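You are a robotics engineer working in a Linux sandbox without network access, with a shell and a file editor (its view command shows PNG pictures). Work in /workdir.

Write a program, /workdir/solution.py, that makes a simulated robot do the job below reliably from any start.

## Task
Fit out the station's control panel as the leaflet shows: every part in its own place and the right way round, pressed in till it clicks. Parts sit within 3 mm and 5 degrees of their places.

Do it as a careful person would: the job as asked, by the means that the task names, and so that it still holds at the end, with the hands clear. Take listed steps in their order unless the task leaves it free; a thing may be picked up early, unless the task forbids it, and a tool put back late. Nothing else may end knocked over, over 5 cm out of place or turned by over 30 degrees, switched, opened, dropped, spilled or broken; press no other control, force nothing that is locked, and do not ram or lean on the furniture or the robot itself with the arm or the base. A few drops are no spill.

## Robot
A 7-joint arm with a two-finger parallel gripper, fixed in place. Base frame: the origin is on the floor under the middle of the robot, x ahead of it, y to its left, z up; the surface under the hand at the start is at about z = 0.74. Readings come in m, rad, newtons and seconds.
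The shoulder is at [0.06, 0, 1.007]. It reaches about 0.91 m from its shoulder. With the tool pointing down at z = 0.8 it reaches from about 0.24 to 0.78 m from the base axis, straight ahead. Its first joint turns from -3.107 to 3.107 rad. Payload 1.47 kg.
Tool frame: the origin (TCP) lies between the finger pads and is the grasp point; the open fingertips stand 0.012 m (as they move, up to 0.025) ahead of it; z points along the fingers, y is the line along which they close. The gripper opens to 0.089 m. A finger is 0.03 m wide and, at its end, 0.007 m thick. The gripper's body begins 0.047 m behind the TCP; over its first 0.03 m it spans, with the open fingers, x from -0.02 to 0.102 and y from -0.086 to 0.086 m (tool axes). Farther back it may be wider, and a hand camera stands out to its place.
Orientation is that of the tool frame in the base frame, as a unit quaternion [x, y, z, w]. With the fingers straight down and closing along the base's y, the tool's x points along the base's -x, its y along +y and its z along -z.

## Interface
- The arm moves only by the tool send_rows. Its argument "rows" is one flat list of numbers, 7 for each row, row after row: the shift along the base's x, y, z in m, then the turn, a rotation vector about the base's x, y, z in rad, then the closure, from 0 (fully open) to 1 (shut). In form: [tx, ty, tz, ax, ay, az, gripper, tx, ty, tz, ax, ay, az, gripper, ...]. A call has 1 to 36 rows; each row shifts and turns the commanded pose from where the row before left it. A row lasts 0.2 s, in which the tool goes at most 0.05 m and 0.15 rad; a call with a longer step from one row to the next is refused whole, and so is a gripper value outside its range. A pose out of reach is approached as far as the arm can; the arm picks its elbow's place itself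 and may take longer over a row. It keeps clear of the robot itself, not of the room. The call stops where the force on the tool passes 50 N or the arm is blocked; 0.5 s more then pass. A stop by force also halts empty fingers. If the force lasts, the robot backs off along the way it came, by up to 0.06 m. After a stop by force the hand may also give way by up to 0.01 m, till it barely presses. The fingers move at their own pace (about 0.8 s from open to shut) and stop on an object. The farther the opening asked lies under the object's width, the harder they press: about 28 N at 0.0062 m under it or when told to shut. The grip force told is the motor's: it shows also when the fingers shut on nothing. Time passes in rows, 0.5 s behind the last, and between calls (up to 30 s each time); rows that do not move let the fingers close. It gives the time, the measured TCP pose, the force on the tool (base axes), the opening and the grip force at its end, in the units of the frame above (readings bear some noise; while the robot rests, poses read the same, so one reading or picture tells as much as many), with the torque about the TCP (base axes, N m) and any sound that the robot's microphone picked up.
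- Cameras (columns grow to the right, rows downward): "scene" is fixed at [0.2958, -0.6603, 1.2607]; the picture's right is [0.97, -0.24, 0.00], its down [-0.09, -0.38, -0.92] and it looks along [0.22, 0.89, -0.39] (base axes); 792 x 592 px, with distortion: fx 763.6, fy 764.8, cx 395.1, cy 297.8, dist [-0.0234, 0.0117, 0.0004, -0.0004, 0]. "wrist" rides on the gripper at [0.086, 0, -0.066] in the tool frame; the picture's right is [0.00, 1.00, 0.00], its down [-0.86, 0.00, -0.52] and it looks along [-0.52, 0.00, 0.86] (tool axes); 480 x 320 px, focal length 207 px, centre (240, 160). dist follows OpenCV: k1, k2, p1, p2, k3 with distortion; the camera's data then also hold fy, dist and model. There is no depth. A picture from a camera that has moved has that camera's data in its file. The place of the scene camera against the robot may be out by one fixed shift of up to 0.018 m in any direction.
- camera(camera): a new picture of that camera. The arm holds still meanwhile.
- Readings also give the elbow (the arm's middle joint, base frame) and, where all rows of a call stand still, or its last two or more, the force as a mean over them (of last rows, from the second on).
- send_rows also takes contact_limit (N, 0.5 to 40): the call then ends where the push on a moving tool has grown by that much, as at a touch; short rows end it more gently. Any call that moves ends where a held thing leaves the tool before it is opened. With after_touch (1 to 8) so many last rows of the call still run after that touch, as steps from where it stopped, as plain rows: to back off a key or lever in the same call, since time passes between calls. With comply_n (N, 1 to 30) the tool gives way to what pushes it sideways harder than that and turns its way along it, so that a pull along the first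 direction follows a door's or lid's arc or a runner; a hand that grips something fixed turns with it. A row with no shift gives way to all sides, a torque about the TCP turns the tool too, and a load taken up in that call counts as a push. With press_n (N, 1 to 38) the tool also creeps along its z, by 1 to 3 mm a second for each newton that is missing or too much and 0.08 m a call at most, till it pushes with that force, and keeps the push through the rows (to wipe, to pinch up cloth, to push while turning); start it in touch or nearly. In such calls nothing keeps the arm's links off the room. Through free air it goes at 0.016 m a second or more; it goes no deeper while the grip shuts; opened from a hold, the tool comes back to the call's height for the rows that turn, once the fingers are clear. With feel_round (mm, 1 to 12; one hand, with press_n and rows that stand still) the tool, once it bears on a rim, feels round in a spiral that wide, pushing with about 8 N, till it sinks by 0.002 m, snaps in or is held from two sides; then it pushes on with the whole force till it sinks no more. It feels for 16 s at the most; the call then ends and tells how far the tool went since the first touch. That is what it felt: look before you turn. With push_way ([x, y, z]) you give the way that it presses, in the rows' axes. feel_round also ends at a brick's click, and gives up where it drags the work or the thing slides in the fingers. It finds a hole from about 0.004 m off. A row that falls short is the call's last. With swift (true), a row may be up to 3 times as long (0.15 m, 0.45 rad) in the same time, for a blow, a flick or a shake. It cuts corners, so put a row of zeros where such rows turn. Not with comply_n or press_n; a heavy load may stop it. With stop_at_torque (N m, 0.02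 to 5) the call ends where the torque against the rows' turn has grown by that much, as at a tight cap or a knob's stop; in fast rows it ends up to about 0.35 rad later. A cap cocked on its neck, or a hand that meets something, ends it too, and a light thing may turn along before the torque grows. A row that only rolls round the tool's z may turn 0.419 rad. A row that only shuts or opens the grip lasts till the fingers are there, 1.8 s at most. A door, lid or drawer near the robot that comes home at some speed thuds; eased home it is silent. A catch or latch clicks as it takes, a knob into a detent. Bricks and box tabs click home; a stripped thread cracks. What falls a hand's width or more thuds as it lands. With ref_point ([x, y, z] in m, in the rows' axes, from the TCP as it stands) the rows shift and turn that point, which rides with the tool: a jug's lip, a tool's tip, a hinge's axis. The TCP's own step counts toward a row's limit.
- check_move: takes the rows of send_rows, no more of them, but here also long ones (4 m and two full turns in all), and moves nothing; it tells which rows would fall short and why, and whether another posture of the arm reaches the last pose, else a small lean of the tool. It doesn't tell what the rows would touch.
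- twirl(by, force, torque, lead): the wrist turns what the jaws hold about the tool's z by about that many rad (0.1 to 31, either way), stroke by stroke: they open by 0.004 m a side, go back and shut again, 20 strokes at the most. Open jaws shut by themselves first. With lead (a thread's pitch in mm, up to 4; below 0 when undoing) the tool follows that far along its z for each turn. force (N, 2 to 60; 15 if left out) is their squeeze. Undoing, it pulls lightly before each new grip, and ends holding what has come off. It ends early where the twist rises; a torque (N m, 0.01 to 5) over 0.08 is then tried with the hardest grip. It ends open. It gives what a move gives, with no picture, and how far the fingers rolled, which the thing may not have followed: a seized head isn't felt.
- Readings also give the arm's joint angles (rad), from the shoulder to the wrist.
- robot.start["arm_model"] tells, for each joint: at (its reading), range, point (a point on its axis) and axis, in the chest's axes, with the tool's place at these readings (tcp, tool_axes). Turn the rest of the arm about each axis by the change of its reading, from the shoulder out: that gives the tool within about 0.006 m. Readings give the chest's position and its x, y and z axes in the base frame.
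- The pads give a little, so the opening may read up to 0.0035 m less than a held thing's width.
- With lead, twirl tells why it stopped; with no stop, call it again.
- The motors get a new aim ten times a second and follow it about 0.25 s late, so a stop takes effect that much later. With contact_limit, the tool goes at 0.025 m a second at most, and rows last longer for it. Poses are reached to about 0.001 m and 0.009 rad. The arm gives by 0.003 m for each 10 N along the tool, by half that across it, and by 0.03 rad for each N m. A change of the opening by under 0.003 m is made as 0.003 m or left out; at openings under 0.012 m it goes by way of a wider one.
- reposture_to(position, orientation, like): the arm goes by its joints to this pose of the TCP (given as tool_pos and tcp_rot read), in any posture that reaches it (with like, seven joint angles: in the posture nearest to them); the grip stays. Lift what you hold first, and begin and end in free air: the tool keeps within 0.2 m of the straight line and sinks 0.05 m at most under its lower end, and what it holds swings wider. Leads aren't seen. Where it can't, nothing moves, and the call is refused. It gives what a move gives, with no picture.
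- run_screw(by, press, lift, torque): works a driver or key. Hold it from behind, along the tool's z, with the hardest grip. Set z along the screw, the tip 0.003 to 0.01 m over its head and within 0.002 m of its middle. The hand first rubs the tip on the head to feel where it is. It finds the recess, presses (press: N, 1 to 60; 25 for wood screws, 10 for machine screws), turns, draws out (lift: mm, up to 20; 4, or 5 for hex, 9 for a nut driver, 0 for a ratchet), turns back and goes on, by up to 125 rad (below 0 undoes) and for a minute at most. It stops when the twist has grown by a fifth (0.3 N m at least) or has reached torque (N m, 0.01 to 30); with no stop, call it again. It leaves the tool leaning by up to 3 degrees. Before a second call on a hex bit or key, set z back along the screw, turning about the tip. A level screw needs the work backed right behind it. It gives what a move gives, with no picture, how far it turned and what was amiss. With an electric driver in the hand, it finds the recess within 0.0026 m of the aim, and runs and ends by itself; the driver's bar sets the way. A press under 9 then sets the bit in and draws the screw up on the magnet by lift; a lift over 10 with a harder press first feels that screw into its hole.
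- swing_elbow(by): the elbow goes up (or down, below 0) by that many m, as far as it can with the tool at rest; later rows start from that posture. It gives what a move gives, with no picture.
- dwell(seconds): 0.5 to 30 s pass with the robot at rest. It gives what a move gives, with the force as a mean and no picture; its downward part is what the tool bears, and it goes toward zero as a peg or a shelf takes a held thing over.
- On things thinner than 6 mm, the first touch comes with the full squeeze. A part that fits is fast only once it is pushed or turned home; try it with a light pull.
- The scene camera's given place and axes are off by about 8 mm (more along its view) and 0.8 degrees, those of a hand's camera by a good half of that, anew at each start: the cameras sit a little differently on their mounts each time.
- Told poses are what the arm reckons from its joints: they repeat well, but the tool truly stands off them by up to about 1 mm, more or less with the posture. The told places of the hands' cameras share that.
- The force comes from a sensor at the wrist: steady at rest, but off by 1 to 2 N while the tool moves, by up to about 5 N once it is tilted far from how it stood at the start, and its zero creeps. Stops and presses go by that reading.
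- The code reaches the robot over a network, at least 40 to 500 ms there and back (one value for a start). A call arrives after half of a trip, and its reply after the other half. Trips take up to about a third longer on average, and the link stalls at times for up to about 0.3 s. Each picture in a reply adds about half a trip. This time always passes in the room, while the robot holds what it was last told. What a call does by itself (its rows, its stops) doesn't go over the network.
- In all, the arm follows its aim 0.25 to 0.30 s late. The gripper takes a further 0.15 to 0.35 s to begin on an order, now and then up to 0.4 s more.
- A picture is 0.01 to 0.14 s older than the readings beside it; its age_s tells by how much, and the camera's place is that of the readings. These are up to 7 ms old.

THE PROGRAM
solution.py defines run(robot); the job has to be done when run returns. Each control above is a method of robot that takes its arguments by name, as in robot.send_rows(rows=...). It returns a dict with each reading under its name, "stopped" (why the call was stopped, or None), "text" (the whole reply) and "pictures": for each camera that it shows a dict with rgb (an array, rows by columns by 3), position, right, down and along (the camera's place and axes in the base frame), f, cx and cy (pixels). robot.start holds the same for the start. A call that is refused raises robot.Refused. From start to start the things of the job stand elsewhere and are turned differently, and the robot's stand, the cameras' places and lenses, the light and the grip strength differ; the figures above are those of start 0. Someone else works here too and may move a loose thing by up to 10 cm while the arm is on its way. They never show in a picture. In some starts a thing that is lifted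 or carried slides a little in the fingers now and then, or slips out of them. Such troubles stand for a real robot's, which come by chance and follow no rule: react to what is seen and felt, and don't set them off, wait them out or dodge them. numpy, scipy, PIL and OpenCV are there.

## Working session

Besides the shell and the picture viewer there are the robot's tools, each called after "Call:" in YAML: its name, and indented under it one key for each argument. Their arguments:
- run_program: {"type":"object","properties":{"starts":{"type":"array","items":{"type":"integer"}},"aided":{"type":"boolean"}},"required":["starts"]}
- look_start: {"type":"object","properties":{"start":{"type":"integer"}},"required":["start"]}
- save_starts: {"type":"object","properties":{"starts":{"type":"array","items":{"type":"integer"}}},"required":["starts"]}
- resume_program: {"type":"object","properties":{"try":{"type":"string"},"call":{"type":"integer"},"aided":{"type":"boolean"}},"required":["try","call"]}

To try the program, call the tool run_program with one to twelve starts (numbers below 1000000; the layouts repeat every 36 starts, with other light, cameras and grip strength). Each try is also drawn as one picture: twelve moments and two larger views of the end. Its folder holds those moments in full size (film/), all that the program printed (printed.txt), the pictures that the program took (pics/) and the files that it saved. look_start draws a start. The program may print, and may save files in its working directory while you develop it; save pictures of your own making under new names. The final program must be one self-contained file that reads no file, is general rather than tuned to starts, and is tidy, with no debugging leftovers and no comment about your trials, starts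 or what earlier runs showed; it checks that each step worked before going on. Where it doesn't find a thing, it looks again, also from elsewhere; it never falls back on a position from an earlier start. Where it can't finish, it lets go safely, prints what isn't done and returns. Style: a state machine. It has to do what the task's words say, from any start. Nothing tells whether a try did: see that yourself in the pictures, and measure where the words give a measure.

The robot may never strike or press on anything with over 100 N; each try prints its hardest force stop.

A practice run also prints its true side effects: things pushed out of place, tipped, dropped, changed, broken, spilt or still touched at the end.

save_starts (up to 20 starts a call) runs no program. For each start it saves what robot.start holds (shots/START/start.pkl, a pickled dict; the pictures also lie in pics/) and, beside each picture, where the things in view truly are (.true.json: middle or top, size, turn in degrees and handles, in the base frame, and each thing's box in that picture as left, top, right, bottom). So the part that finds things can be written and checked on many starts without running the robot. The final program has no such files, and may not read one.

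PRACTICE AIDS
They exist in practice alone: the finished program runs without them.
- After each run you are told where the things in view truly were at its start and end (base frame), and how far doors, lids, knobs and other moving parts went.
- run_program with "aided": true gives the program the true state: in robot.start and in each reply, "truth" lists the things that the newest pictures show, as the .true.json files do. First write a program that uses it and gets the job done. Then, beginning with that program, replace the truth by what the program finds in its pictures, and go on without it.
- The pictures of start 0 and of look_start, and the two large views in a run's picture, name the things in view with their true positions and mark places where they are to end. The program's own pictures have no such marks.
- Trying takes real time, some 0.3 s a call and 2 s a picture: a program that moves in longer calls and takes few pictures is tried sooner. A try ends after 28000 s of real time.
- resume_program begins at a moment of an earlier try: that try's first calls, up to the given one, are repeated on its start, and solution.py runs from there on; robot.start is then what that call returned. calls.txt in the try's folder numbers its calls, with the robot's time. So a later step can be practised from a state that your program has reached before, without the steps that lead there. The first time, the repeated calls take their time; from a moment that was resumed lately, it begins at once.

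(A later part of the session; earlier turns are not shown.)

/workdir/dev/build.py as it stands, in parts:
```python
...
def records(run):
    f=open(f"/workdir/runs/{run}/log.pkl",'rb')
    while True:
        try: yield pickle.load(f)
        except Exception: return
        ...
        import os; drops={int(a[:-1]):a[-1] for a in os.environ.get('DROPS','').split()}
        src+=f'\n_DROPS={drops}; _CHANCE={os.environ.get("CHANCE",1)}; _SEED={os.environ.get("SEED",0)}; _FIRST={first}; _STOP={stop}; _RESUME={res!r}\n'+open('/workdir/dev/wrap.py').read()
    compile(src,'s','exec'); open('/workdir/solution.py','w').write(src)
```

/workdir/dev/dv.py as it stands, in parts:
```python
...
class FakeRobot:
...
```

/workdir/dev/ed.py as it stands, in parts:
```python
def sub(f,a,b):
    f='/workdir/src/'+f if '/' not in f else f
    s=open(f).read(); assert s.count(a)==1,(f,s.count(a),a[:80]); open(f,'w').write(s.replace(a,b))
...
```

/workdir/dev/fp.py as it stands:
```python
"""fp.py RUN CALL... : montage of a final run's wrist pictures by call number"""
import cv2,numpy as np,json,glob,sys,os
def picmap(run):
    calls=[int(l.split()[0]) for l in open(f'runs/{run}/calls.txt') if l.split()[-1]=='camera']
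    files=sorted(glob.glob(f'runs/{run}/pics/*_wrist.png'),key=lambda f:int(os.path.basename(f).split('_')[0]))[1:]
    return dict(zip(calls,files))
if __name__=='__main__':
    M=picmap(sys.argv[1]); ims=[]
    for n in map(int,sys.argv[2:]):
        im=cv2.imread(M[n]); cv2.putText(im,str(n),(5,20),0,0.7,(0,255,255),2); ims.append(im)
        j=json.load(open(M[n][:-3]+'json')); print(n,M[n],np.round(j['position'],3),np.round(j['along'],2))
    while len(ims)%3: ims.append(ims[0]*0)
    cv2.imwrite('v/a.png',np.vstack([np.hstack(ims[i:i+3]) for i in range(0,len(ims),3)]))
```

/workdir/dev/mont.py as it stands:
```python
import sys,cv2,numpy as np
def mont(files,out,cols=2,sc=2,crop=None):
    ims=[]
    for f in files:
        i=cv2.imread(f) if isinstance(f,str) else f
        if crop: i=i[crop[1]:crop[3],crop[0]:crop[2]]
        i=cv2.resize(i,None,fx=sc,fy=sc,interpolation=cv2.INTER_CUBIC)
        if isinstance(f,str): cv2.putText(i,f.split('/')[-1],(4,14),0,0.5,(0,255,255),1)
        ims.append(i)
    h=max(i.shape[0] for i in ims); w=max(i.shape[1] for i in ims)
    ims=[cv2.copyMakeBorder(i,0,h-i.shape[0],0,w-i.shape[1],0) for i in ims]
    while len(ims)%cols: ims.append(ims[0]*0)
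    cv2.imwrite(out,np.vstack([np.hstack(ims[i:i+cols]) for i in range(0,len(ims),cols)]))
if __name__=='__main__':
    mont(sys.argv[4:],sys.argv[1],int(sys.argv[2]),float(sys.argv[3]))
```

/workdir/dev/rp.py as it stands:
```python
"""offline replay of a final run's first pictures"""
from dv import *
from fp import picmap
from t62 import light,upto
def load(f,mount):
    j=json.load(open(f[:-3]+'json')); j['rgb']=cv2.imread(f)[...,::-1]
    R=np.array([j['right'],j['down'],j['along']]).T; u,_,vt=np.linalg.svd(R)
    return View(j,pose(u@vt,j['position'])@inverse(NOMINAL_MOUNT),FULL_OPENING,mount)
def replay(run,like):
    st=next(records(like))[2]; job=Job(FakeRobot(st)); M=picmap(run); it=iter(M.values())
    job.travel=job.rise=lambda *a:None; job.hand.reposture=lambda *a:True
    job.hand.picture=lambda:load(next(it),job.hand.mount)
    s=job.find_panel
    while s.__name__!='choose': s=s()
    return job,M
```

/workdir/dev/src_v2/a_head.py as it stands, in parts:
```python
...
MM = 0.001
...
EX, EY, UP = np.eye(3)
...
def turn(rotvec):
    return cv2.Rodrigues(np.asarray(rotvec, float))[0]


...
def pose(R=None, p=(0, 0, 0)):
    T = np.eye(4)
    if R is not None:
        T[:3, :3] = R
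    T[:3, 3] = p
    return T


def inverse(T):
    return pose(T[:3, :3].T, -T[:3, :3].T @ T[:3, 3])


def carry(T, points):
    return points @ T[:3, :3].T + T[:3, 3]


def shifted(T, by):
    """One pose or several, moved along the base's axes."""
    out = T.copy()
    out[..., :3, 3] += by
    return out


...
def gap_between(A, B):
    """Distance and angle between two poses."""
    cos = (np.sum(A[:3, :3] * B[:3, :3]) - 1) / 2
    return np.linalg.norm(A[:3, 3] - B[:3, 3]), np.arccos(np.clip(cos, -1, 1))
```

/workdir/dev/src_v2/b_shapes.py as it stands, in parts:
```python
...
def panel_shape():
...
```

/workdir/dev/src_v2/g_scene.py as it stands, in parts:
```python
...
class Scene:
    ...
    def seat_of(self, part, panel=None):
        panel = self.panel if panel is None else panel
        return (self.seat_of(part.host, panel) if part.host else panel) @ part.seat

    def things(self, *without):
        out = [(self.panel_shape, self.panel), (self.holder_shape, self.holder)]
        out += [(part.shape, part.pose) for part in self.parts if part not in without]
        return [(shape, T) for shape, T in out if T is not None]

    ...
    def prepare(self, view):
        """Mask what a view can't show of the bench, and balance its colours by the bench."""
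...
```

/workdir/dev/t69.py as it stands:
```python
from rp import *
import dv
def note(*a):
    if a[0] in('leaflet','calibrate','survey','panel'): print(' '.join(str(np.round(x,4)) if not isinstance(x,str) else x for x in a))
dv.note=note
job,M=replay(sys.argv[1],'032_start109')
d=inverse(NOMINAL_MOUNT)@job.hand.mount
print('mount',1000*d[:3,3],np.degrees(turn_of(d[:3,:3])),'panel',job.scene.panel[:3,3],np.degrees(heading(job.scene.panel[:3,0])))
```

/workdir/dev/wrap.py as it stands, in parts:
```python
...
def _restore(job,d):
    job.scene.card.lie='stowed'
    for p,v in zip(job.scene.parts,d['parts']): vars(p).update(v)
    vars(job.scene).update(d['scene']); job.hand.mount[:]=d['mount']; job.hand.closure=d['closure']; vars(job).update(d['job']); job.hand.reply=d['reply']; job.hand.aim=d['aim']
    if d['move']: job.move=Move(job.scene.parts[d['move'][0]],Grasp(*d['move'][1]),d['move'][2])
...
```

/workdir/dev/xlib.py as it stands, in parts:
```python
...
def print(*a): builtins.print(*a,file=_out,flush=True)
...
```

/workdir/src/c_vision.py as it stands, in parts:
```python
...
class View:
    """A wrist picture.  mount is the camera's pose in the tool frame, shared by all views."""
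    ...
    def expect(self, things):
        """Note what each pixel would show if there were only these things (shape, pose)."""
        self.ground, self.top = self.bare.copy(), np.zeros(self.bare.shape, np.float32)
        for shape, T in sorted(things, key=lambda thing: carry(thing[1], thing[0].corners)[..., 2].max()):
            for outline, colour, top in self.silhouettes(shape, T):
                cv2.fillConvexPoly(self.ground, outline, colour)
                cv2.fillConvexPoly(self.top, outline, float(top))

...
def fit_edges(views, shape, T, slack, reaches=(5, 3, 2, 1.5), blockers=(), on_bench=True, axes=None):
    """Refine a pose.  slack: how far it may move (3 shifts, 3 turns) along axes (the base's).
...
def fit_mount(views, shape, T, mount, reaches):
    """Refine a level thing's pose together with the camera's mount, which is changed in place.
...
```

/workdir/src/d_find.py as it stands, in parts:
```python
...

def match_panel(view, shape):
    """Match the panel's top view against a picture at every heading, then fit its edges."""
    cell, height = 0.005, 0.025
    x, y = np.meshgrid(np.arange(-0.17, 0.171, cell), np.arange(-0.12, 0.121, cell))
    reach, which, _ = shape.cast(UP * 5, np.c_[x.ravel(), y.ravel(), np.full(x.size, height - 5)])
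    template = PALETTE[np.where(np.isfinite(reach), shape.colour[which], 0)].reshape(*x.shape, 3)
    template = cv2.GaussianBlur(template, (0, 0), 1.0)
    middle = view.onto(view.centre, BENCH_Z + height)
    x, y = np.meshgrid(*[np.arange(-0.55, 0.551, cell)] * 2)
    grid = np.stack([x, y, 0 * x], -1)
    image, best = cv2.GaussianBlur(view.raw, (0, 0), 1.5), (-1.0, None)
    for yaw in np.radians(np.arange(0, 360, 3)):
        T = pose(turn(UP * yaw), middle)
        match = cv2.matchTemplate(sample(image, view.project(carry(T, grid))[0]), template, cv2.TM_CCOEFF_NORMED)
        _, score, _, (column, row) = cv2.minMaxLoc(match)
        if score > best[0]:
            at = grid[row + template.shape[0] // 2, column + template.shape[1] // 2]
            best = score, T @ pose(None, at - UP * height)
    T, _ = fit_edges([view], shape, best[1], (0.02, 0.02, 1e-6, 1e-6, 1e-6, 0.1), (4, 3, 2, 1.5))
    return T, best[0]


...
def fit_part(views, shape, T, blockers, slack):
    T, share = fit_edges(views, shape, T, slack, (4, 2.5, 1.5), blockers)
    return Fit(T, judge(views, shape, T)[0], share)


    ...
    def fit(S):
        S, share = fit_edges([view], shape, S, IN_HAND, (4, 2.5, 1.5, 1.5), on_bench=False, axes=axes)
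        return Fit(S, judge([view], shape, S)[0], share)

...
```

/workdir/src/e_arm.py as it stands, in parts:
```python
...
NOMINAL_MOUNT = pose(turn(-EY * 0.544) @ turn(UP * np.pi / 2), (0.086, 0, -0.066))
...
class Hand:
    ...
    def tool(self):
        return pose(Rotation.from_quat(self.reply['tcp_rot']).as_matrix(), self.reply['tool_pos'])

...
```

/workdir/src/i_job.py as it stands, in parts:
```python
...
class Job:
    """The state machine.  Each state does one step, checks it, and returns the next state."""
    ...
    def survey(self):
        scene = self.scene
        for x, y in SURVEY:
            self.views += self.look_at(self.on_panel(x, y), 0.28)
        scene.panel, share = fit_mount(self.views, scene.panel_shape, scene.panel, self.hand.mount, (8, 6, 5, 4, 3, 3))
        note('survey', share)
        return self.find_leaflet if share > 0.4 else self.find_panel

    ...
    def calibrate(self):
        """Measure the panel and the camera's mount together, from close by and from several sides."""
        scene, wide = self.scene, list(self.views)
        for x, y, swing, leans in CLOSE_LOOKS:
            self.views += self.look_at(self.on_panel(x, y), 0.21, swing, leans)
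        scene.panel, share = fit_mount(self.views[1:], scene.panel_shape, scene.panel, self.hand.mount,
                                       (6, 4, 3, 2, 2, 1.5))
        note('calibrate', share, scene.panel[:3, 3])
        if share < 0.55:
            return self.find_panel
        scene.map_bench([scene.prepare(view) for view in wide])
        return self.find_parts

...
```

```bash
cd /workdir && cat dev/ed.py; cat > dev/t74.py <<'EOF'
from rp import *
import multiprocessing as mp
cv2.setNumThreads(1)
sh=panel_shape(); CAL=dict(pickle.load(open('dev/cal.pkl','rb')))
OFF=[(0,0,z) for z in (0,-7,7,-14,14,-21,21)]+[(x,y,z) for x in (-7,7) for y in (-7,7) for z in (-7,7)]
def one(a):
    run,seed=a; rng=np.random.default_rng([seed,int(run[-3:])])
    b=max(CAL[run][2],key=lambda o:o[0]); Tt,mt=b[2],b[3]
    err=np.r_[rng.normal(0,1,3)*(5,5,10),rng.normal(0,0.5,3)]
    m0=mt@pose(turn(np.radians(err[3:])),err[:3]*MM); m=m0.copy()
    views=[load(f,m) for f in list(picmap(run).values())[:13]]
    T0,score=match_panel(views[0],sh); out=[]
    for off in OFF:
        m[:]=m0@pose(None,np.array(off)*MM)
        T,s0=fit_edges(views[:1], sh, T0, (0.02, 0.02, 1e-6, 1e-6, 1e-6, 0.1), (4, 3, 2, 1.5))
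        T,s1=fit_mount(views[:8],sh,T,m,(8, 6, 5, 4, 3, 3))
        out.append((s0,s1,gap_between(T,Tt)[0]*1000,T,m.copy()))
    res=[]
    for n in (1,5,7,15):
        o=max(out[:n],key=lambda o:o[1]); m[:]=o[4]
        T,s2=fit_mount(views[1:],sh,o[3],m,(6, 4, 3, 2, 2, 1.5)); res.append((o[1],s2,gap_between(T,Tt)[0]*1000))
    print(run,np.round(err,1),'%.2f'%score,''.join('#' if o[2]<2 and o[1]>0.74 else '.' for o in out),' | '.join('%.2f %.2f %4.1f'%r for r in res),flush=True)
if __name__=='__main__':
    with mp.Pool(2) as p: p.map(one,[(r,int(sys.argv[1])) for r in CAL],1)
EOF
OMP_NUM_THREADS=1 timeout 570 python dev/t74.py 1
```

```text
def sub(f,a,b):
    f='/workdir/src/'+f if '/' not in f else f
    s=open(f).read(); assert s.count(a)==1,(f,s.count(a),a[:80]); open(f,'w').write(s.replace(a,b))
def between(f,a,z,b):
    """replace from a up to (not including) z; z=None: to the end"""
    f='/workdir/src/'+f; s=open(f).read(); assert s.count(a)==1,(f,s.count(a),a); i=s.index(a); j=len(s) if z is None else s.index(z,i+1); open(f,'w').write(s[:i]+b+s[j:])
031_start104 [ 6.1  8.3  7.7 -0.7 -0.2  0.2] 0.69 #.#.#..#####..# 0.80 0.79  0.0 | 0.80 0.79  0.0 | 0.80 0.79  0.0 | 0.80 0.79  0.0
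031_start103 [-10.5  -0.3   2.8  -0.2  -0.3  -0.1] 0.68 #####.....##.## 0.84 0.83  0.0 | 0.84 0.83  0.0 | 0.84 0.83  0.0 | 0.84 0.83  0.0
031_start105 [ 5.   4.8  7.1 -0.3 -0.5 -0.4] 0.82 #####..##.##### 0.85 0.84  0.0 | 0.85 0.84  0.0 | 0.85 0.84  0.0 | 0.85 0.84  0.0
031_start106 [-8.3  4.6 -2.   0.  -0.7 -0.6] 0.63 #.#.#..##...... 0.86 0.86  0.0 | 0.86 0.86  0.0 | 0.86 0.86  0.0 | 0.86 0.86  0.0
031_start107 [11.6  5.   1.1 -0.3  0.5  0.8] 0.73 ###.#.#.#.#...# 0.84 0.80  0.0 | 0.84 0.80  0.0 | 0.84 0.80  0.0 | 0.84 0.80  0.0
031_start108 [-10.6  -0.4  -0.9  -1.6  -0.5   1. ] 0.72 #.#.#......#... 0.80 0.83  0.0 | 0.84 0.83  0.0 | 0.84 0.83  0.0 | 0.84 0.83  0.0
031_start110 [-3.7  3.9 20.8  0.2 -0.1 -0.1] 0.72 .............#. 0.48 0.29 21.6 | 0.55 0.33 12.2 | 0.55 0.33 12.2 | 0.81 0.80  0.0
031_start109 [ 0.  -3.8 -2.8  0.3 -0.3 -0.7] 0.72 ####...#..##.## 0.86 0.86  0.0 | 0.86 0.86  0.0 | 0.86 0.86  0.0 | 0.86 0.86  0.0
031_start111 [ 0.8  7.1  7.6 -0.  -0.7 -0.1] 0.67 #####..#..##### 0.87 0.87  0.0 | 0.87 0.87  0.0 | 0.87 0.87  0.0 | 0.87 0.87  0.0
031_start112 [ -3.1   0.6 -14.2   0.4  -0.1  -0.1] 0.68 #.#.#.###.#.... 0.81 0.80  0.0 | 0.81 0.80  0.0 | 0.81 0.80  0.0 | 0.81 0.80  0.0
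031_start113 [-4.7  2.5  2.9 -0.5 -0.1 -0.3] 0.72 ###.#..#####..# 0.78 0.78  0.0 | 0.78 0.78  0.0 | 0.78 0.78  0.0 | 0.78 0.78  0.0
031_start114 [-2.1  0.6 -5.9  0.1 -1.2 -0.1] 0.68 ###.#..#....... 0.88 0.86  0.0 | 0.88 0.86  0.0 | 0.88 0.86  0.0 | 0.88 0.86  0.0
033_start115 [-6.5  0.2 -6.   0.5 -0.4  0.4] 0.69 ###.#..#...#... 0.85 0.84  0.0 | 0.85 0.84  0.0 | 0.85 0.84  0.0 | 0.85 0.84  0.0
033_start116 [-0.   2.2 -6.6  0.2  0.1 -0. ] 0.70 #.#.#.###.##..# 0.82 0.81  0.0 | 0.82 0.81  0.0 | 0.82 0.81  0.0 | 0.82 0.81  0.0
033_start117 [-8.   0.7  9.1  1.4  0.7 -0.5] 0.65 .#...........#. 0.59 0.35 15.4 | 0.86 0.84  0.0 | 0.86 0.84  0.0 | 0.86 0.84  0.0
033_start118 [  5.7  -2.8 -12.9   0.    0.5  -0.5] 0.70 #.#.#.###...... 0.84 0.84  0.0 | 0.84 0.84  0.0 | 0.84 0.84  0.0 | 0.84 0.84  0.0
033_start119 [-4.1  1.9 -3.3 -0.2  1.  -0.2] 0.76 #.#.#.###..#..# 0.85 0.84  0.0 | 0.85 0.84  0.0 | 0.85 0.84  0.0 | 0.85 0.84  0.0
033_start120 [ -0.3  -5.6 -11.3  -0.1   0.4   0.2] 0.69 #.#.#...#.##..# 0.84 0.85  0.0 | 0.84 0.85  0.0 | 0.84 0.85  0.0 | 0.84 0.85  0.0
033_start121 [ 3.2  2.9  9.5 -0.7  1.  -0.2] 0.73 ##.#......#...# 0.77 0.82  0.0 | 0.83 0.82  0.0 | 0.83 0.82  0.0 | 0.83 0.82  0.0
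033_start122 [-1.8  1.7 -3.9  0.1 -0.3 -0.1] 0.76 ###.#.###.##..# 0.85 0.83  0.0 | 0.85 0.83  0.0 | 0.85 0.83  0.0 | 0.85 0.83  0.0
033_start123 [  1.4  -8.  -23.4  -0.3  -0.4   0.4] 0.73 ..#.#.#.#...#.. 0.47 0.45  4.1 | 0.87 0.86  0.0 | 0.87 0.86  0.0 | 0.87 0.86  0.0
033_start124 [ 2.3 -7.   4.5 -0.5 -0.6 -1.1] 0.67 ####.#.#.###.## 0.86 0.84  0.0 | 0.86 0.84  0.0 | 0.86 0.84  0.0 | 0.86 0.84  0.0
033_start125 [-3.2 -1.3 -0.7  1.3  0.6 -0.5] 0.62 ##.#.#.#.###.#. 0.86 0.85  0.0 | 0.86 0.85  0.0 | 0.86 0.85  0.0 | 0.86 0.85  0.0
033_start145 [ -3.9  -5.7 -12.5   0.    0.8   0.1] 0.72 #.#.#...#.#...# 0.87 0.83  0.0 | 0.87 0.83  0.0 | 0.87 0.83  0.0 | 0.87 0.83  0.0
034_start126 [-7.5 -8.7  3.7 -1.2  0.1 -0.7] 0.72 ######.#####.## 0.86 0.84  0.0 | 0.86 0.84  0.0 | 0.86 0.84  0.0 | 0.86 0.84  0.0
034_start127 [ 2.2  5.3 -9.1  0.4 -0.7 -1.2] 0.72 #.#.#.#.#.#.#.. 0.84 0.83  0.0 | 0.84 0.83  0.0 | 0.84 0.83  0.0 | 0.84 0.83  0.0
034_start128 [-0.6 -3.5  9.2  0.9  0.6 -0.7] 0.72 .#.#.#.......#. 0.53 0.36 10.3 | 0.79 0.79  0.0 | 0.79 0.79  0.0 | 0.79 0.79  0.0
034_start129 [-1.2 -3.6 11.6  0.1 -0.1 -0.5] 0.66 .#.#.#.......#. 0.58 0.38 12.7 | 0.85 0.84  0.0 | 0.85 0.84  0.0 | 0.85 0.84  0.0
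034_start131 [ 0.7  6.2 14.   0.1 -0.2  0.3] 0.64 ####.#.#.###.## 0.77 0.76  0.0 | 0.77 0.76  0.0 | 0.77 0.76  0.0 | 0.77 0.76  0.0
034_start130 [  6.4  -2.4 -13.   -0.7  -0.3  -0.7] 0.75 ..#.#.#.....#.. 0.72 0.82  0.0 | 0.84 0.82  0.0 | 0.84 0.82  0.0 | 0.84 0.82  0.0
034_start132 [-2.6  0.4 -6.2  0.3 -0.4  0.3] 0.74 ###.#..##.##..# 0.87 0.86  0.0 | 0.87 0.86  0.0 | 0.87 0.86  0.0 | 0.87 0.86  0.0
034_start133 [10.4 -6.   0.4 -0.3 -0.7  0.5] 0.70 ####...#..##.## 0.87 0.86  0.0 | 0.87 0.86  0.0 | 0.87 0.86  0.0 | 0.87 0.86  0.0
034_start134 [ 2.3 -1.   2.3  0.9 -0.6  0.6] 0.72 ##.#...#..##.## 0.86 0.87  0.0 | 0.87 0.87  0.0 | 0.87 0.87  0.0 | 0.87 0.87  0.0
034_start135 [ 8.7  4.1  8.2  0.5 -0.   0.2] 0.71 ####.#.#..##.#. 0.81 0.80  0.0 | 0.81 0.80  0.0 | 0.81 0.80  0.0 | 0.81 0.80  0.0
034_start136 [-8.9  2.1  0.1 -0.6  1.1  0.4] 0.70 ###.#..##.##..# 0.83 0.80  0.0 | 0.83 0.80  0.0 | 0.83 0.80  0.0 | 0.83 0.80  0.0
034_start137 [ 6.2 -5.5  1.8  0.4 -0.8  0.1] 0.67 ##.#.#.#..##.## 0.85 0.86  0.0 | 0.85 0.86  0.0 | 0.85 0.86  0.0 | 0.85 0.86  0.0
```

```bash
cd /workdir && cat > /tmp/e.py <<'EOF'
import sys; sys.path.insert(0,'/workdir/dev')
from ed import *
sub('d_find.py','''def match_panel(view, shape):''','''LEVEL = (0.02, 0.02, 1e-6, 1e-6, 1e-6, 0.1)
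MOUNT_OFFSETS = [(0, 0, z) for z in range(-21, 22, 7)] + list(itertools.product((-7, 7), repeat=3))


def match_panel(view, shape):''')
sub('d_find.py','''    T, _ = fit_edges([view], shape, best[1], (0.02, 0.02, 1e-6, 1e-6, 1e-6, 0.1), (4, 3, 2, 1.5))
    return T, best[0]
''','''    T, _ = fit_edges([view], shape, best[1], LEVEL, (4, 3, 2, 1.5))
    return T, best[0]


def match_mount(views, shape, T, mount):
    """Fit the panel and the mount from several offsets of the camera, as parallel edges allow false fits."""
    fits = []
    for offset in MOUNT_OFFSETS:
        mount[:] = NOMINAL_MOUNT @ pose(None, np.multiply(offset, MM))
        S, _ = fit_edges(views[:1], shape, T, LEVEL, (4, 3, 2, 1.5))
        fits.append((*fit_mount(views, shape, S, mount, (8, 6, 5, 4, 3, 3)), mount.copy()))
    T, share, mount[:] = max(fits, key=lambda fit: fit[1])
    return T, share
''')
sub('i_job.py','''fit_mount(self.views, scene.panel_shape, scene.panel, self.hand.mount, (8, 6, 5, 4, 3, 3))''','''match_mount(self.views, scene.panel_shape, scene.panel, self.hand.mount)''')
sub('i_job.py','''if share > 0.4 else self.find_panel''','''if share > 0.5 else self.find_panel''')
sub('i_job.py','''        if share < 0.55:
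            return self.find_panel''','''        if share < 0.6 + 0.02 * len(self.bearings):
            return self.find_panel''')
EOF
python /tmp/e.py; python dev/t69.py 034_start137; python dev/t69.py 033_start120; python dev/t69.py 033_start117; grep -h "  pull " runs/02*/out.txt runs/03*/out.txt | sort | uniq -c | cut -c1-140 | head -30; grep -c "  eased" runs/02*/out.txt runs/03*/out.txt | awk -F: '{s+=$2} END {print s}'
```

```text
panel [0.5056 0.431  0.74  ] 0.6804
survey 0.8511
leaflet 6116.9126 0.9852 [-0.0138  0.2205  0.005 ] 0.1528
calibrate 0.8621 [0.5006 0.4313 0.7398]
mount [ 1.1051  3.952  -8.6366] [-0.2908  0.2683 -0.1092] panel [0.5006 0.4313 0.7398] -44.947870076054045
panel [0.4364 0.4231 0.74  ] 0.7032
survey 0.8402
leaflet 6997.8271 0.9966 [0.0073 0.2207 0.005 ] -0.148
calibrate 0.8528 [0.4301 0.4296 0.7401]
mount [  0.8958   6.8632 -13.0527] [ 0.006   0.0043 -0.2679] panel [0.4301 0.4296 0.7401] -45.037276406218325
panel [0.4283 0.4443 0.74  ] 0.6494
survey 0.864
leaflet 6945.3481 0.9948 [0.0418 0.2045 0.005 ] -0.052
calibrate 0.8461 [0.4318 0.4305 0.7403]
mount [ 4.6045 -1.4441 13.1033] [-0.0276  0.3662  0.125 ] panel [0.4318 0.4305 0.7403] -44.998091773123505
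     25     pull False None
     18     pull True None
      1     pull True stopped in row 4: the force on the tool changed by as much as was asked; the commanded pose now lies on the row's line
1156
```

```bash
cd /workdir && grep -B16 -A5 "pull True stopped" runs/02*/out.txt runs/03*/out.txt | cut -c1-220; cat > dev/t72.py <<'EOF'
from rp import *
run='034_start137'
M=picmap(run); m=NOMINAL_MOUNT.copy(); sh=panel_shape()
views=[load(f,m) for f in list(M.values())[:13]]
T0,score=match_panel(views[0],sh)
T,share=match_mount(views[:8],sh,T0,m)
T,share=fit_mount(views[1:],sh,T,m,(6, 4, 3, 2, 2, 1.5)); print(share)
for c,f in list(M.items())[13:]:
    v=load(f,m); p=1000*(inverse(T)@v.tool)[:3,3]
    if abs(p[0]-86)<8 and abs(p[1]-38)<10 and p[2]<170: print(c,np.round(p,1),np.round(v.tool[:3,2],2))
EOF
python dev/t72.py
```

```text
runs/022_start57/out.txt-#714 try_pull t=1675 real=900
runs/022_start57/out.txt-    pull True None
runs/022_start57/out.txt-#716 align t=1680 real=902
runs/022_start57/out.txt-    travel 3 [0 0.007] [1 0.18 -0.36 2.24 0.23 0.77 1.26]
runs/022_start57/out.txt-    grip 5.20 [0.145 -0.134 -4.691] -1.08 [0.42 0.61 0.61 0.45 0.43 0.37 0.42 0.4 0.41] SLID
runs/022_start57/out.txt-    seat [-0.034 0.223 -0.089] 0.72 off [-0.225 -0.035 14.212] [-0.04 1.319 -0.294]
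runs/022_start57/out.txt-    grip? [0.46 0.42 0.55 0.41 0.42 0.38 0.56 0.36 0.4]
runs/022_start57/out.txt-    seat [-0.098 0.135 -0.105] 0.72 off [-0.632 -0.303 10.913] [0.157 0.28 0.013]
runs/022_start57/out.txt-#720 plug t=1684 real=905
runs/022_start57/out.txt-    touch [-1.763 0.544 -0.687] False
runs/022_start57/out.txt-    press 10 [-3.059 -0.061 -22.688] [0.047 0.234 -0.089] [1.1 -0.7 0.1] False
runs/022_start57/out.txt-    press 18 [-2.694 -0.001 -22.886] [0.037 -0.638 -0.088] [-1.8 -3.7 16.1] False
runs/022_start57/out.txt-    press 27 [-2.556 0.014 -22.983] [0.124 -0.849 -0.091] [-0.5 -2.6 25.8] False
runs/022_start57/out.txt-    press 36 [-2.489 0.101 -22.98] [0.212 -1.061 -0.095] [1.3 -2.6 33.7] False
runs/022_start57/out.txt-    eased [-3.386 -1.148 -23.183] [0.738 -0.223 -0.01] [4.4 0.9 6.4]
runs/022_start57/out.txt-#727 try_pull t=1699 real=913
runs/022_start57/out.txt:    pull True stopped in row 4: the force on the tool changed by as much as was asked; the commanded pose now lies on the row's line, as far along as the tool got
runs/022_start57/out.txt-#728 release t=1701 real=914
runs/022_start57/out.txt-    verify 2.28
runs/022_start57/out.txt-#731 choose t=1705 real=915
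runs/022_start57/out.txt-#731 inspect t=1705 real=916
runs/022_start57/out.txt-    move white fuse carrier flat [1 0 0] [1 0 0] 1.95
0.8645126125467971
1304 [87.7 40.2 90.4] [ 0. -0. -1.]
1306 [87.7 40.3 80.2] [ 0. -0. -1.]
1317 [ 88.7  34.5 122.7] [ 0.02  0.   -1.  ]
```

```bash
cd /workdir && cat src/g_scene.py | sed -n 1,135p; cat dev/t62.py | head -30; ls runs | tr '\n' ' ' | cut -c1-2500
```

```text
# ---------------------------------------------------------------- the scene

class Part:
    """A part: its seat on the panel or on its host (mm), and how deep it plugs in there.

    A loose part's lie is 'flat' on the bench, 'perched' on or against something, or 'stowed' in its holder.
    """

    def __init__(self, name, colour, shape, seat, depth, host=None):
        self.name, self.colour, self.shape, self.host = name, colour, shape, host
        self.seat, self.depth = pose(None, np.array(seat) * MM), depth * MM
        self.solid = solids(*shape.bounds)
        self.pose = self.last_seen = self.former_pose = None
        self.lie, self.fitted, self.given_up = 'flat', False, False
        self.setbacks = self.misses = self.alarms = 0

    @property
    def middle(self):
        return carry(self.pose, self.shape.middle)

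    @property
    def slack(self):
        return ANYHOW if self.lie == 'perched' else ON_BENCH

    def lose(self):
        self.last_seen, self.former_pose, self.pose = self.middle, self.pose, None

    def give_up(self):
        """Leave the part alone from now on; its last known place stays one to keep clear of."""
        self.given_up = True
        if self.pose is None:
            self.pose = self.former_pose


def leaflet_parts():
    """The parts in the order of the leaflet's steps."""
    modules = [Part(name + ' module', colour, module_shape(width, top, colour, crown), (x, RACK_Y, BAY_FLOOR), 8)
               for (x, width), (name, colour, top, crown) in zip(BAYS, (
                   ('power', 'grey', 56, 'socket'), ('processor', 'coal', 56, 'slot'),
                   ('input', 'green', 56, 'socket'), ('output', 'red', 56, 'socket'),
                   ('analogue', 'blue', 56, 'socket'), ('end', 'white', 36, None)))]
    terminals = [Part(f'terminal block of the {host.name}', colour, terminal_shape(colour), (0, CROWN_Y, 56), 6, host)
                 for host, colour in zip(modules[:1] + modules[2:5], ('amber', 'green', 'red', 'blue'))]
    card = Part('memory card', 'yellow', card_shape(), (0, CROWN_Y, 56), 10.5, modules[1])
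    relays = [Part(f'relay {k + 1}', 'orange', relay_shape(), (x, RAIL_Y, RELAY_TOP - 7), 7)
              for k, x in enumerate(RELAY_X)]
    fuses = [Part(colour + ' fuse carrier', colour, fuse_shape(colour), (x, RAIL_Y, FUSE_FLOOR), 7)
             for x, colour in zip(FUSE_X, ('purple', 'yellow', 'white'))]
    return modules + terminals + [card] + relays + fuses, card


class Scene:
    """What is known of the bench and the things on it."""

    CELL = 0.006

    def __init__(self, shoulder):
        self.parts, self.card = leaflet_parts()
        self.panel_shape, self.holder_shape = panel_shape(), holder_shape(False)
        self.leaflet_block = leaflet_shape(170, 300)
        self.panel = self.leaflet = self.holder = self.bench = None
        self.gain, self.shunned = np.ones(3), []
        self.shoulder = shoulder * (1, 1, 0) + UP * BENCH_Z
        x, y = np.meshgrid(np.arange(-0.4, 0.95, self.CELL), np.arange(-0.95, 0.95, self.CELL), indexing='ij')
        self.grid = self.shoulder + np.stack([x, y, 0 * x], -1)

    @property
    def loose(self):
        return [part for part in self.parts if not part.fitted and not part.given_up]

    @property
    def lost(self):
        return [part for part in self.loose if part.pose is None]

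    def seat_of(self, part, panel=None):
        panel = self.panel if panel is None else panel
        return (self.seat_of(part.host, panel) if part.host else panel) @ part.seat

    def things(self, *without):
        out = [(self.panel_shape, self.panel), (self.holder_shape, self.holder)]
        out += [(part.shape, part.pose) for part in self.parts if part not in without]
        return [(shape, T) for shape, T in out if T is not None]

    def obstacles(self, *without):
        out = [solids(self.shoulder - (0.07, 0.07, 0), self.shoulder + (0.07, 0.07, 0.33))]
        for shape, T in (self.panel_shape, self.panel), (self.holder_shape, self.holder):
            if T is not None:
                out.append(placed(solids(shape.lo[shape.bulky], shape.hi[shape.bulky]), T))
        if self.leaflet is None:
            out.append(placed(solids((-0.45, 0.2, 0), (0.45, 0.6, 0.27)), self.panel))
        else:
            out.append(placed(solids(*self.leaflet_block.bounds), self.leaflet))
        out += [placed(part.solid, part.pose) for part in self.parts if part not in without and part.pose is not None]
        return np.vstack(out)

    def assembly(self, part):
        """The panel with what is fitted to it, with the edges round a part's seat only."""
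        boxes = list(self.panel_shape.boxes)
        for other in self.parts:
            if other.fitted:
                boxes += moved_boxes(other.shape.boxes, self.seat_of(other, np.eye(4))[:3, 3] / MM)
        return Shape(boxes).keep_edges_near(self.seat_of(part, np.eye(4))[:3, 3], 0.065)

    def height_round(self, part):
        """How far the things round a part's seat stand above that seat."""
        seat, boxes = self.seat_of(part), self.obstacles(part)
        column = placed(solids(part.shape.bounds[0], part.shape.bounds[1] + UP * 0.2), seat)
        near = clearance(boxes[:, None], column) < 0.012
        return (boxes[near, 3, 2] + extent(boxes[near])[:, 2]).max() - seat[2, 3]

    def expect(self, views, *without):
        for view in views:
            view.expect(self.things(*without))

    def margin_on_bench(self, points):
        """How far inside the bench's edge the points lie."""
        inward = unit(np.roll(self.bench, -1, 0) - self.bench)[:, ::-1] * (-1, 1)
        return (points[..., :2] @ inward.T - np.sum(self.bench * inward, 1)).min(-1)

    def prepare(self, view):
        """Mask what a view can't show of the bench, and balance its colours by the bench."""
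        blind = np.zeros((view.height, view.width), np.uint8)
        for outline, _, _ in view.silhouettes(*view.hand):
            cv2.fillConvexPoly(blind, outline, 1)
        if self.leaflet is not None:
            eye, rays = view.camera[:3, 3], view.rays(view.pixels.reshape(-1, 2))
            reach = self.leaflet_block.cast(carry(inverse(self.leaflet), eye), rays @ self.leaflet[:3, :3])[0]
            blind |= (np.isfinite(reach) & (eye[2] + np.minimum(reach, 9) * rays[:, 2] > BENCH_Z)).reshape(blind.shape)
        view.blind = ndimage.binary_dilation(blind, iterations=2)
        ground = view.onto(view.pixels, BENCH_Z)
        if self.bench is None:
            x, y, _ = carry(inverse(self.panel), ground).transpose(2, 0, 1)
            sure, view.bare = (np.abs(x) < 0.5) & (np.abs(y + 0.03) < 0.14), np.zeros_like(blind)
from dv import *
from dv import _restore
import itertools
def light(run):
    "start and first 'choose' snapshot"
    st=None
    for r in records(run):
        if r[0]=='start': st=r[2]
        if r[0]=='state' and r[2]=='choose': 
            job=Job(FakeRobot(st)); _restore(job,r[3]); return job
def upto(job,k):
    for p in job.scene.parts[:k]: p.pose,p.fitted,p.lie=job.scene.seat_of(p),True,'flat'
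if __name__=='__main__':
  for run in sys.argv[1:]:
    job=light(run); s=job.scene; upto(job,15); part=s.parts[15]
    print(run,'shoulder',s.shoulder,'part',part.pose[:3,3],'r',np.linalg.norm((part.middle-s.shoulder)[:2]),upper_side(part.pose),'leaflet',s.leaflet[:3,3],heading(s.leaflet[:3,0]))
    print(' in leaflet frame',carry(inverse(s.leaflet),part.middle))
    t=time.time(); m=job.planner.next_move(part); print(m and (m.grasp.hold,m.grasp.tool[:3,2]),time.time()-t)
    up=upper_side(part.pose)
    for name,c in (('turn',turning_grasps(part.shape,up,UP)),('shift',shifting_grasps(part.shape,up,21))):
        c=above_bench(c,part.pose); tools=part.pose@np.array([g.tool for g in c])
        q,ok=job.arm.solve(tools); ok2=job.arm.solve(withdrawn(tools,HOVER))[1]
        room=np.array([clearance(with_arm(job.arm,q[i:i+1],hand_solids(g.opening,g.width)),s.obstacles(part))[0] for i,g in enumerate(c)])
        kinds={}
        for i,g in enumerate(c): kinds.setdefault(tuple(np.round(tools[i,:3,[0,2]],2).ravel()),[]).append(i)
        for k,ii in kinds.items(): print('  ',name,'x',np.array(k[:3]),'z',np.array(k[3:]),len(ii),ok[ii].sum(),(ok&ok2)[ii].sum(),round(room[ii].max(),4),q[ii[0]].round(2))
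002_start1 004_start0 005_start0 006_start0 007_start0 008_start0 009_start0 009_start15 009_start18 009_start3 009_start6 009_start9 010_start0 011_start0 011_start1 011_start2 011_start3 012_start0 013_start1 014_start40 014_start41 014_start43 014_start44 014_start46 014_start47 014_start49 014_start50 015_start40 016_start40 016_start41 016_start43 016_start44 016_start46 016_start47 016_start49 016_start50 017_start40 018_start1 018_start2 018_start44 018_start46 018_start50 018_start52 018_start53 018_start54 018_start55 018_start56 019_start40 020_start0 020_start3 020_start40 020_start43 020_start47 020_start49 020_start54 020_start56 021_start40 021_start43 021_start47 021_start49 021_start54 021_start56 022_start57 022_start58 022_start59 022_start60 022_start61 022_start62 022_start63 022_start64 022_start65 022_start66 022_start67 022_start68 023_start68 024_start68 024_start69 024_start70 024_start71 024_start72 024_start73 024_start74 024_start75 024_start76 024_start77 024_start78 024_start79 025_start80 025_start81 025_start82 025_start83 025_start84 025_start85 025_start86 025_start87 025_start88 025_start89 025_start90 025_start91 026_start100 026_start101 026_start102 026_start81 026_start92 026_start93 026_start94 026_start95 026_start96 026_start97 026_start98 026_start99 027_start98 028_start98 029_start98 030_start98 031_start103 031_start104 031_start105 031_start106 031_start107 031_start108 031_start109 031_start110 031_start111 031_start112 031_start113 031_start114 032_start109 033_start115 033_start116 033_start117 033_start118 033_start119 033_start120 033_start121 033_start122 033_start123 033_start124 033_start125 033_start145 034_start126 034_start127 034_start128 034_start129 034_start130 034_start131 034_start132 034_start133 034_start134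 034_start135 034_start136 034_start137 035_start137 
```

```bash
cd /workdir && cat > dev/t75.py <<'EOF'
from rp import *
from dv import _restore
SEATED=(0.001,0.001,0.003,0.05,0.05,0.01)
def check(job,v,part,seat):
    s=job.scene; s.expect([v],part)
    out=[]
    for dz in (0,3,6):
        f=fit_part([v],part.shape,shifted(seat,UP*dz*MM),s.things(part),SEATED); out.append(f)
    f=max(out,key=lambda f:f.share); d=1000*(carry(f.pose,part.shape.middle)-carry(seat,part.shape.middle))
    return '%s d%s a%.1f %s'%(part.name[:22].ljust(22),np.round(d,1),np.degrees(gap_between(f.pose,seat)[1]),np.round([o.share for o in out],2))
for run in sys.argv[1:]:
    if run.startswith('034'):
        job,M=replay(run,'032_start109'); v=job.scene.prepare(load(M[1317],job.hand.mount)); p=job.scene.parts[5]
        for q in job.scene.parts: q.pose=None
        print(check(job,v,p,job.scene.seat_of(p))); continue
    last=None
    for r in records(run):
        if r[0]=='start': job=Job(FakeRobot(r[2]))
        if r[0]=='state': last=r[2]
        if r[0]=='pic' and last=='release':
            _restore(job,r[3]); v=job.scene.prepare(View(r[2]['wrist'],job.hand.tool,job.hand.opening,job.hand.mount))
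            print(check(job,v,job.move.part,job.seat))
EOF
python dev/t75.py 034_start137 026_start100 026_start101
```

```text
panel [0.506, 0.431, 0.74] 0.68
survey 0.851
leaflet 6116.913 0.985 [-0.014, 0.22, 0.005] 0.153
calibrate 0.862 [0.501, 0.431, 0.74]
flat? processor module [0.253, 0.552, 0.761] [1.0, 0.0, 0.0] 2.365 0.609
flat? processor module [0.253, 0.552, 0.761] [1.0, 0.0, 0.0] 2.365 0.609
flat? power module [0.323, 0.377, 0.761] [1.0, 0.0, 0.0] 1.809 0.84
flat? input module [0.474, 0.647, 0.754] [1.0, 0.0, 0.0] 2.656 0.808
flat? output module [0.396, 0.699, 0.753] [1.0, 0.0, 0.0] 1.721 0.744
flat? analogue module [0.115, 0.624, 0.754] [1.0, 0.0, 0.0] 2.657 0.878
flat? end module [0.231, 0.471, 0.752] [1.0, 0.0, 0.0] 2.016 0.778
flat? relay 1 [0.702, 0.373, 0.751] [1.0, 0.0, 0.0] 2.324 0.824
flat? relay 2 [0.621, 0.121, 0.751] [1.0, 0.0, 0.0] 2.472 0.849
flat? relay 3 [0.681, 0.226, 0.751] [1.0, 0.0, 0.0] 1.594 0.759
flat? relay 4 [0.798, 0.186, 0.751] [1.0, 0.0, 0.0] 1.448 0.819
flat? terminal block of the power module [0.724, 0.316, 0.748] [1.0, 0.0, 0.0] 2.88 0.892
flat? terminal block of the input module [0.598, 0.072, 0.747] [1.0, 0.0, 0.0] 2.809 0.88
flat? terminal block of the output module [0.41, 0.301, 0.748] [1.0, 0.0, 0.0] 2.837 0.879
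flat? terminal block of the analogue module [0.85, 0.135, 0.748] [1.0, 0.0, 0.0] 2.827 0.857
holder [0.456, 0.245, 0.74] 0.665 [2.535, 0.003] [2.295, 0.001]
flat? purple fuse carrier [0.513, 0.223, 0.747] [1.0, 0.0, 0.0] 2.344 0.917
flat? yellow fuse carrier [0.61, 0.28, 0.747] [1.0, 0.0, 0.0] 2.651 0.859
flat? white fuse carrier [0.616, 0.191, 0.747] [1.0, 0.0, 0.0] 2.163 0.809
end module             d[ 0.5 -2.3  7.7] a6.5 [0.57 0.67 0.55]
power module           d[ 0.   0.3 -0.5] a0.2 [0.85 0.85 0.55]
processor module       d[-0.4  0.5  0.3] a1.6 [0.78 0.77 0.78]
input module           d[-0.4  0.2  0.1] a0.4 [0.78 0.78 0.52]
output module          d[-0.2  0.   0. ] a0.2 [0.78 0.77 0.59]
analogue module        d[-0.4  0.1 -0.1] a0.4 [0.79 0.79 0.55]
end module             d[-0.8  0.3 -1. ] a1.2 [0.85 0.85 0.53]
terminal block of the  d[ 0.7 -0.4  1.3] a0.6 [0.89 0.89 0.87]
terminal block of the  d[ 1.  -1.1  5.1] a5.9 [0.74 0.73 0.74]
terminal block of the  d[ 0.5 -0.4  3.2] a5.5 [0.8  0.71 0.6 ]
terminal block of the  d[ 0.5 -0.4  4. ] a6.4 [0.7  0.71 0.7 ]
memory card            d[ 0.8  0.8 -0.3] a1.9 [0.76 0.76 0.75]
relay 1                d[-0.4  0.5 -1.1] a1.9 [0.95 0.95 0.88]
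relay 2                d[-0.8  0.5 -1.8] a2.2 [0.87 0.87 0.71]
relay 3                d[-0.6  0.6 -1.4] a1.8 [0.85 0.85 0.7 ]
relay 4                d[-0.9  0.4 -1.9] a1.5 [0.86 0.86 0.69]
purple fuse carrier    d[ 0.  -0.1 -0.6] a0.5 [0.71 0.79 0.62]
yellow fuse carrier    d[-0.3  0.5 -1. ] a1.5 [0.97 0.97 0.97]
white fuse carrier     d[ 0.2 -0.4  1.4] a2.8 [0.98 0.98 0.98]
power module           d[-0.4  0.3 -0.6] a0.5 [0.86 0.86 0.5 ]
processor module       d[-0.5  0.5 -0.4] a0.7 [0.77 0.77 0.77]
input module           d[-0.2  0.2 -0.1] a0.7 [0.74 0.74 0.5 ]
output module          d[-0.5  0.1 -0.3] a1.0 [0.76 0.76 0.5 ]
analogue module        d[-0.5  0.4 -0.3] a0.8 [0.76 0.76 0.53]
end module             d[-0.4  0.1  0.4] a2.1 [0.87 0.87 0.52]
terminal block of the  d[ 0.3 -0.5  0.4] a1.4 [0.93 0.93 0.64]
terminal block of the  d[ 1.5 -1.2  1.5] a6.4 [0.69 0.58 0.54]
terminal block of the  d[-0.  -0.2  3. ] a6.1 [0.72 0.68 0.62]
terminal block of the  d[0.2 0.1 3.8] a6.4 [0.72 0.64 0.72]
memory card            d[0.9 0.3 2.2] a2.4 [0.68 0.68 0.68]
relay 1                d[-0.5  0.3 -1.4] a1.9 [0.95 0.95 0.83]
relay 2                d[-1.2  1.1 -3.5] a1.7 [0.88 0.87 0.68]
relay 3                d[-1.   1.4 -4. ] a1.1 [0.85 0.85 0.67]
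relay 4                d[-1.   1.1 -3.3] a1.6 [0.86 0.85 0.68]
purple fuse carrier    d[-0.2  0.3 -1.4] a1.4 [0.86 0.93 0.93]
yellow fuse carrier    d[-0.1 -0.3  0.4] a2.0 [0.93 0.93 0.93]
white fuse carrier     d[ 0.6 -0.7  1.8] a2.5 [0.99 0.99 0.99]
```

```bash
cd /workdir && sed -n 135,291p src/g_scene.py; grep -B28 "pull True stopped" runs/022_start57/out.txt | head -14 | cut -c1-200
```

```text
            sure, view.bare = (np.abs(x) < 0.5) & (np.abs(y + 0.03) < 0.14), np.zeros_like(blind)
        else:
            inside = self.margin_on_bench(ground)
            sure, view.bare = inside > 0.01, np.uint8(inside < 0) * np.uint8(COLOUR_NAMES.index('floor'))
        view.expect(self.things())
        sure &= (view.top == 0) & ~view.blind
        if sure.sum() > 4000:
            self.gain = PALETTE[0] / np.median(view.raw[sure], 0)
        view.balance(self.gain)
        return view

    def map_bench(self, views):
        """The bench's outline: the rectangle round the bench-coloured ground that adjoins the panel."""
        votes = np.zeros(self.grid.shape[:2])
        for view in views:
            pixels, depth = view.project(self.grid)
            plain = (COLOUR_TABLE[0, view.code] > BEST_COLOUR[view.code] - 0.5) & (view.image.mean(2) > 75)
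            verdict = np.where(view.blind, 0, np.where(plain, 1, -0.5)).astype(np.float32)
            votes += sample(verdict, pixels) * view.shows(pixels) * (depth > 0.02)
        labels, _ = ndimage.label(ndimage.binary_opening(votes > 0, iterations=5))
        close = np.linalg.norm(self.grid - self.panel[:3, 3], axis=2) < 0.25
        chosen = np.flatnonzero(np.bincount(labels[close])[1:] > 60) + 1
        points = self.grid[np.isin(labels, chosen)][:, :2].astype(np.float32)
        self.bench = cv2.convexHull(cv2.boxPoints(cv2.minAreaRect(points)))[:, 0].astype(float)

    def review(self, views, *without):
        """Forget the places of loose parts which these views show not to be there."""
        for part in self.loose:
            if part.pose is None or part in without or part.alarms > 3:
                continue
            near = [view for view in showing(views, part.middle, 4)
                    if np.linalg.norm(view.camera[:3, 3] - part.middle) < 0.4]
            if near:
                self.expect(near, part)
                total, seen = weigh(near, part.shape, part.pose, n=30)
                doubtful = seen[0] > 0.5 * part.shape.size.prod() / part.shape.size.max() and total[0] < -1.4 * seen[0]
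                if doubtful and fit_part(near, part.shape, part.pose, self.things(part), part.slack).share < 0.6:
                    note('missing', part.name, total[0] / seen[0])
                    part.alarms += 1
                    part.lose()

    def refit(self, views, part):
        """Measure a loose part anew.  Tells whether it is still there."""
        self.expect(views, part)
        blockers = self.things(part)
        if part.lie == 'stowed':
            shape, on_holder = holder_shape(True), pose(None, UP * CARD_FLOOR * MM)
            self.holder, share = fit_edges(views, shape, self.holder, ON_BENCH, (4, 2.5, 1.5), blockers[:1])
            fit = Fit(self.holder @ on_holder, judge(views, part.shape, self.holder @ on_holder)[0], share)
        elif part.lie == 'perched':
            fit = settle(views, part.shape, part.pose, blockers, ANYHOW)
        else:
            fit = recognise(views, part.shape, part.pose, blockers)
        note('refit', part.name, part.lie, gap_between(fit.pose, part.pose), upper_side(fit.pose), fit.match, fit.share)
        if convincing(fit.match, fit.share) or confirms(fit, part.pose):
            self.record(views, part, fit.pose, part.lie)
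        else:
            part.lose()
        return part.pose is not None

    def record(self, views, part, T, lie):
        if part is self.card and lie != 'stowed':
            T = print_uppermost(showing(views, carry(T, part.shape.middle), 3), part.shape, T)
        part.pose, part.lie = T, lie

    def hunt(self, views, shape, colour, sides):
        """Resting poses of a shape that explain what the known things leave unexplained, the best first."""
        self.expect(views)
        fixed, own = self.obstacles(), solids(*shape.bounds)
        points = self.grid + UP * 0.7 * shape.size.min()
        on_panel = np.all(np.abs(carry(inverse(self.panel), points)[..., :2]) < self.panel_shape.size[:2] / 2, -1)
        allowed = ~on_panel & (self.margin_on_bench(points) > -0.012)
        shifts, found = level_grid(0.3 * shape.size.max(), 7), []
        for seed in hints(views, colour, points, allowed, shape.size.min() / 4 / self.CELL, 6):
            near = showing(views, seed, 3)
            poses = [resting(shape, up, yaw, seed) for up in sides for yaw in np.radians(np.arange(0, 360, 18))]
            for T in best_of(near, shape, poses, shifts, keep=len(sides) + 1, n=12):
                T = climb(near, shape, T, 0.003, 0.15)
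                match, weight = judge(near, shape, T)
                if (match > 1.0 and self.margin_on_bench(carry(T, shape.middle)) > -0.005
                        and clearance(placed(own, T[None]), fixed)[0] > -0.005):
                    found.append((weight, T))
        return [T for _, T in sorted(found, key=lambda f: -f[0])]

    def find_flat(self, views, part, sides):
        """The best convincing fit of a part that rests on the bench with one of these sides up, or None."""
        fits = []
        for T in self.hunt(views, part.shape, part.colour, sides)[:len(sides) + 6]:
            near = showing(views, carry(T, part.shape.middle), 4)
            if near and not any(fit.share > CLEAR_SHARE for fit in fits):
                fit = recognise(near, part.shape, T, self.things())
                note('flat?', part.name, fit.pose[:3, 3], upper_side(fit.pose), fit.match, fit.share)
                gap = clearance(placed(part.solid, fit.pose[None]), self.obstacles())[0]
                mistaken = part.colour == ('grey' if looks_dark(near, part.shape, fit.pose) else 'coal')
                fits += [fit] * bool(convincing(fit.match, fit.share) and gap > -0.004 and not mistaken)
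        return max(fits, key=lambda fit: fit.share + 0.1 * (fit is fits[0]), default=None)

    def heights(self, points):
        """How high the known things stand over these points of the bench."""
        eye, out = points.mean((0, 1)) + UP * 50, np.zeros(points.shape[:2])
        for shape, T in self.things():
            reach = shape.cast(carry(inverse(T), eye), (points - eye).reshape(-1, 3) @ T[:3, :3])[0]
            out = np.maximum(out, 50 * (1 - reach.reshape(out.shape)))
        return out

    def find_perched(self, views, part, spot):
        """The best convincing fit of a part that lies on or against something near a spot, or None."""
        shape, fixed, fits = part.shape, self.obstacles(), []
        space = np.moveaxis(np.mgrid[-0.2:0.2:self.CELL, -0.2:0.2:self.CELL, 0:0.18:self.CELL], 0, -1)
        under, z = self.heights(spot + space[:, :, 0]), space[..., 2]
        round_about = ndimage.maximum_filter(under, 1 + int(shape.size.max() / self.CELL))
        allowed = (z > under[..., None] - self.CELL / 2) & (z < round_about[..., None] + shape.size.max())
        allowed &= self.margin_on_bench(spot + space[:, :, :1]) > 0
        self.expect(views)
        spread = np.median(shape.size) / 4 / self.CELL
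        for seed in hints(views, part.colour, spot + space, allowed, spread, 3, witnesses=2):
            near = showing(views, seed, 4)
            if len(near) > 1 and not any(fit.share > CLEAR_SHARE for fit in fits):
                fit = tumble(near, shape, seed, self.things())
                own = placed(solids(shape.lo[shape.bulky], shape.hi[shape.bulky]), fit.pose)
                support = min(clearance(own[None], fixed)[0], lowest(own) - BENCH_Z)
                note('perched?', part.name, seed, carry(fit.pose, shape.middle), fit.pose[2, :3], fit.match, fit.share, support)
                fits += [fit] * bool(convincing(fit.match, fit.share) and -0.005 < support < 0.007)
        return max(fits, key=lambda fit: fit.share, default=None)

    def locate(self, views, sides, spot=None):
        """Look for the lost parts, the large ones first: with these sides up, or lying anyhow round a spot."""
        for part in sorted(self.lost, key=lambda part: -part.shape.size.max()):
            if part is self.card and (self.find_in_holder(views) or self.holder is None):
                continue
            flat = self.find_flat(views, part, sides)
            if flat:
                doubtful, spot_for_it = flat.share < CLEAR_SHARE, flat.pose[:3, 3] * (1, 1, 0) + UP * BENCH_Z
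            else:
                doubtful, spot_for_it = part.last_seen is not None or part is self.loose[0], spot
            perched = spot is not None and doubtful and self.find_perched(views, part, spot_for_it)
            if perched and (not flat or perched.share > flat.share + 0.12):
                self.record(views, part, perched.pose, 'perched')
            elif flat:
                self.record(views, part, flat.pose, 'flat')

    def find_in_holder(self, views):
        """Look for the card in its holder, and tell whether it is there."""
        shape, known, self.holder = holder_shape(True), self.holder, None
        for T in self.hunt(views, shape, self.card.colour, (UP,)) if known is None else [known]:
            near = showing(views, T[:3, 3], 4)
            self.expect(near)
            T, share = fit_edges(near, shape, T, ON_BENCH, (3, 2, 1.5), self.things())
            if T[:3, 0] @ self.panel[:3, 0] < 0:
                T = T @ pose(turn(UP * np.pi))
            card = T @ pose(None, UP * CARD_FLOOR * MM)
            note('holder', T[:3, 3], share, judge(near, shape, T), judge(near, self.card.shape, card))
            if convincing(min(judge(near, shape, T)[0], judge(near, self.card.shape, card)[0]), share):
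                known, self.card.pose, self.card.lie = T, card, 'stowed'
                break
        self.holder = known
        return self.card.pose is not None
    travel 3 [0.002 0.003] [1.08 0.18 -0.4 2.27 0.11 0.7 1.39]
    grip 10.65 [-0.173 0.062 -9.98] 5.37 [0.37 0.37 0.49 0.39 0.4 0.4 0.38 0.36 0.24] SLID
    seat [0.027 0.086 -0.167] 0.78 off [2.111 -1.812 8.641] [0.082 -5.523 -0.043]
    grip? [0.4 0.45 0.44 0.36 0.37 0.36 0.4 0.32 0.4]
    seat [-0.078 -0 -0.003] 0.73 off [0.437 -0.98 10.207] [0.15 -0.282 0.059]
#707 plug t=1661 real=892
    touch [-0.27 -0.982 -1.093] False
    press 10 [-0.952 -0.731 -14.094] [0.194 -0.387 0.057] [-4 -4.2 13.4] False
    press 18 [-1.009 -0.734 -14.193] [0.032 -0.325 -0.191] [-1.2 -3.1 17] False
    press 27 [-2.215 -0.425 -18.194] [0.375 -0.554 -0.208] [-3.8 -4.2 26.7] False
    press 36 [-2.003 -0.438 -18.294] [0.44 -1.023 -0.317] [-0.6 -5 34.8] False
    eased [-2.998 -1.271 -17.985] [0.927 -0.077 -0.128] [5.4 2.4 4.2]
#714 try_pull t=1675 real=900
    pull True None
```

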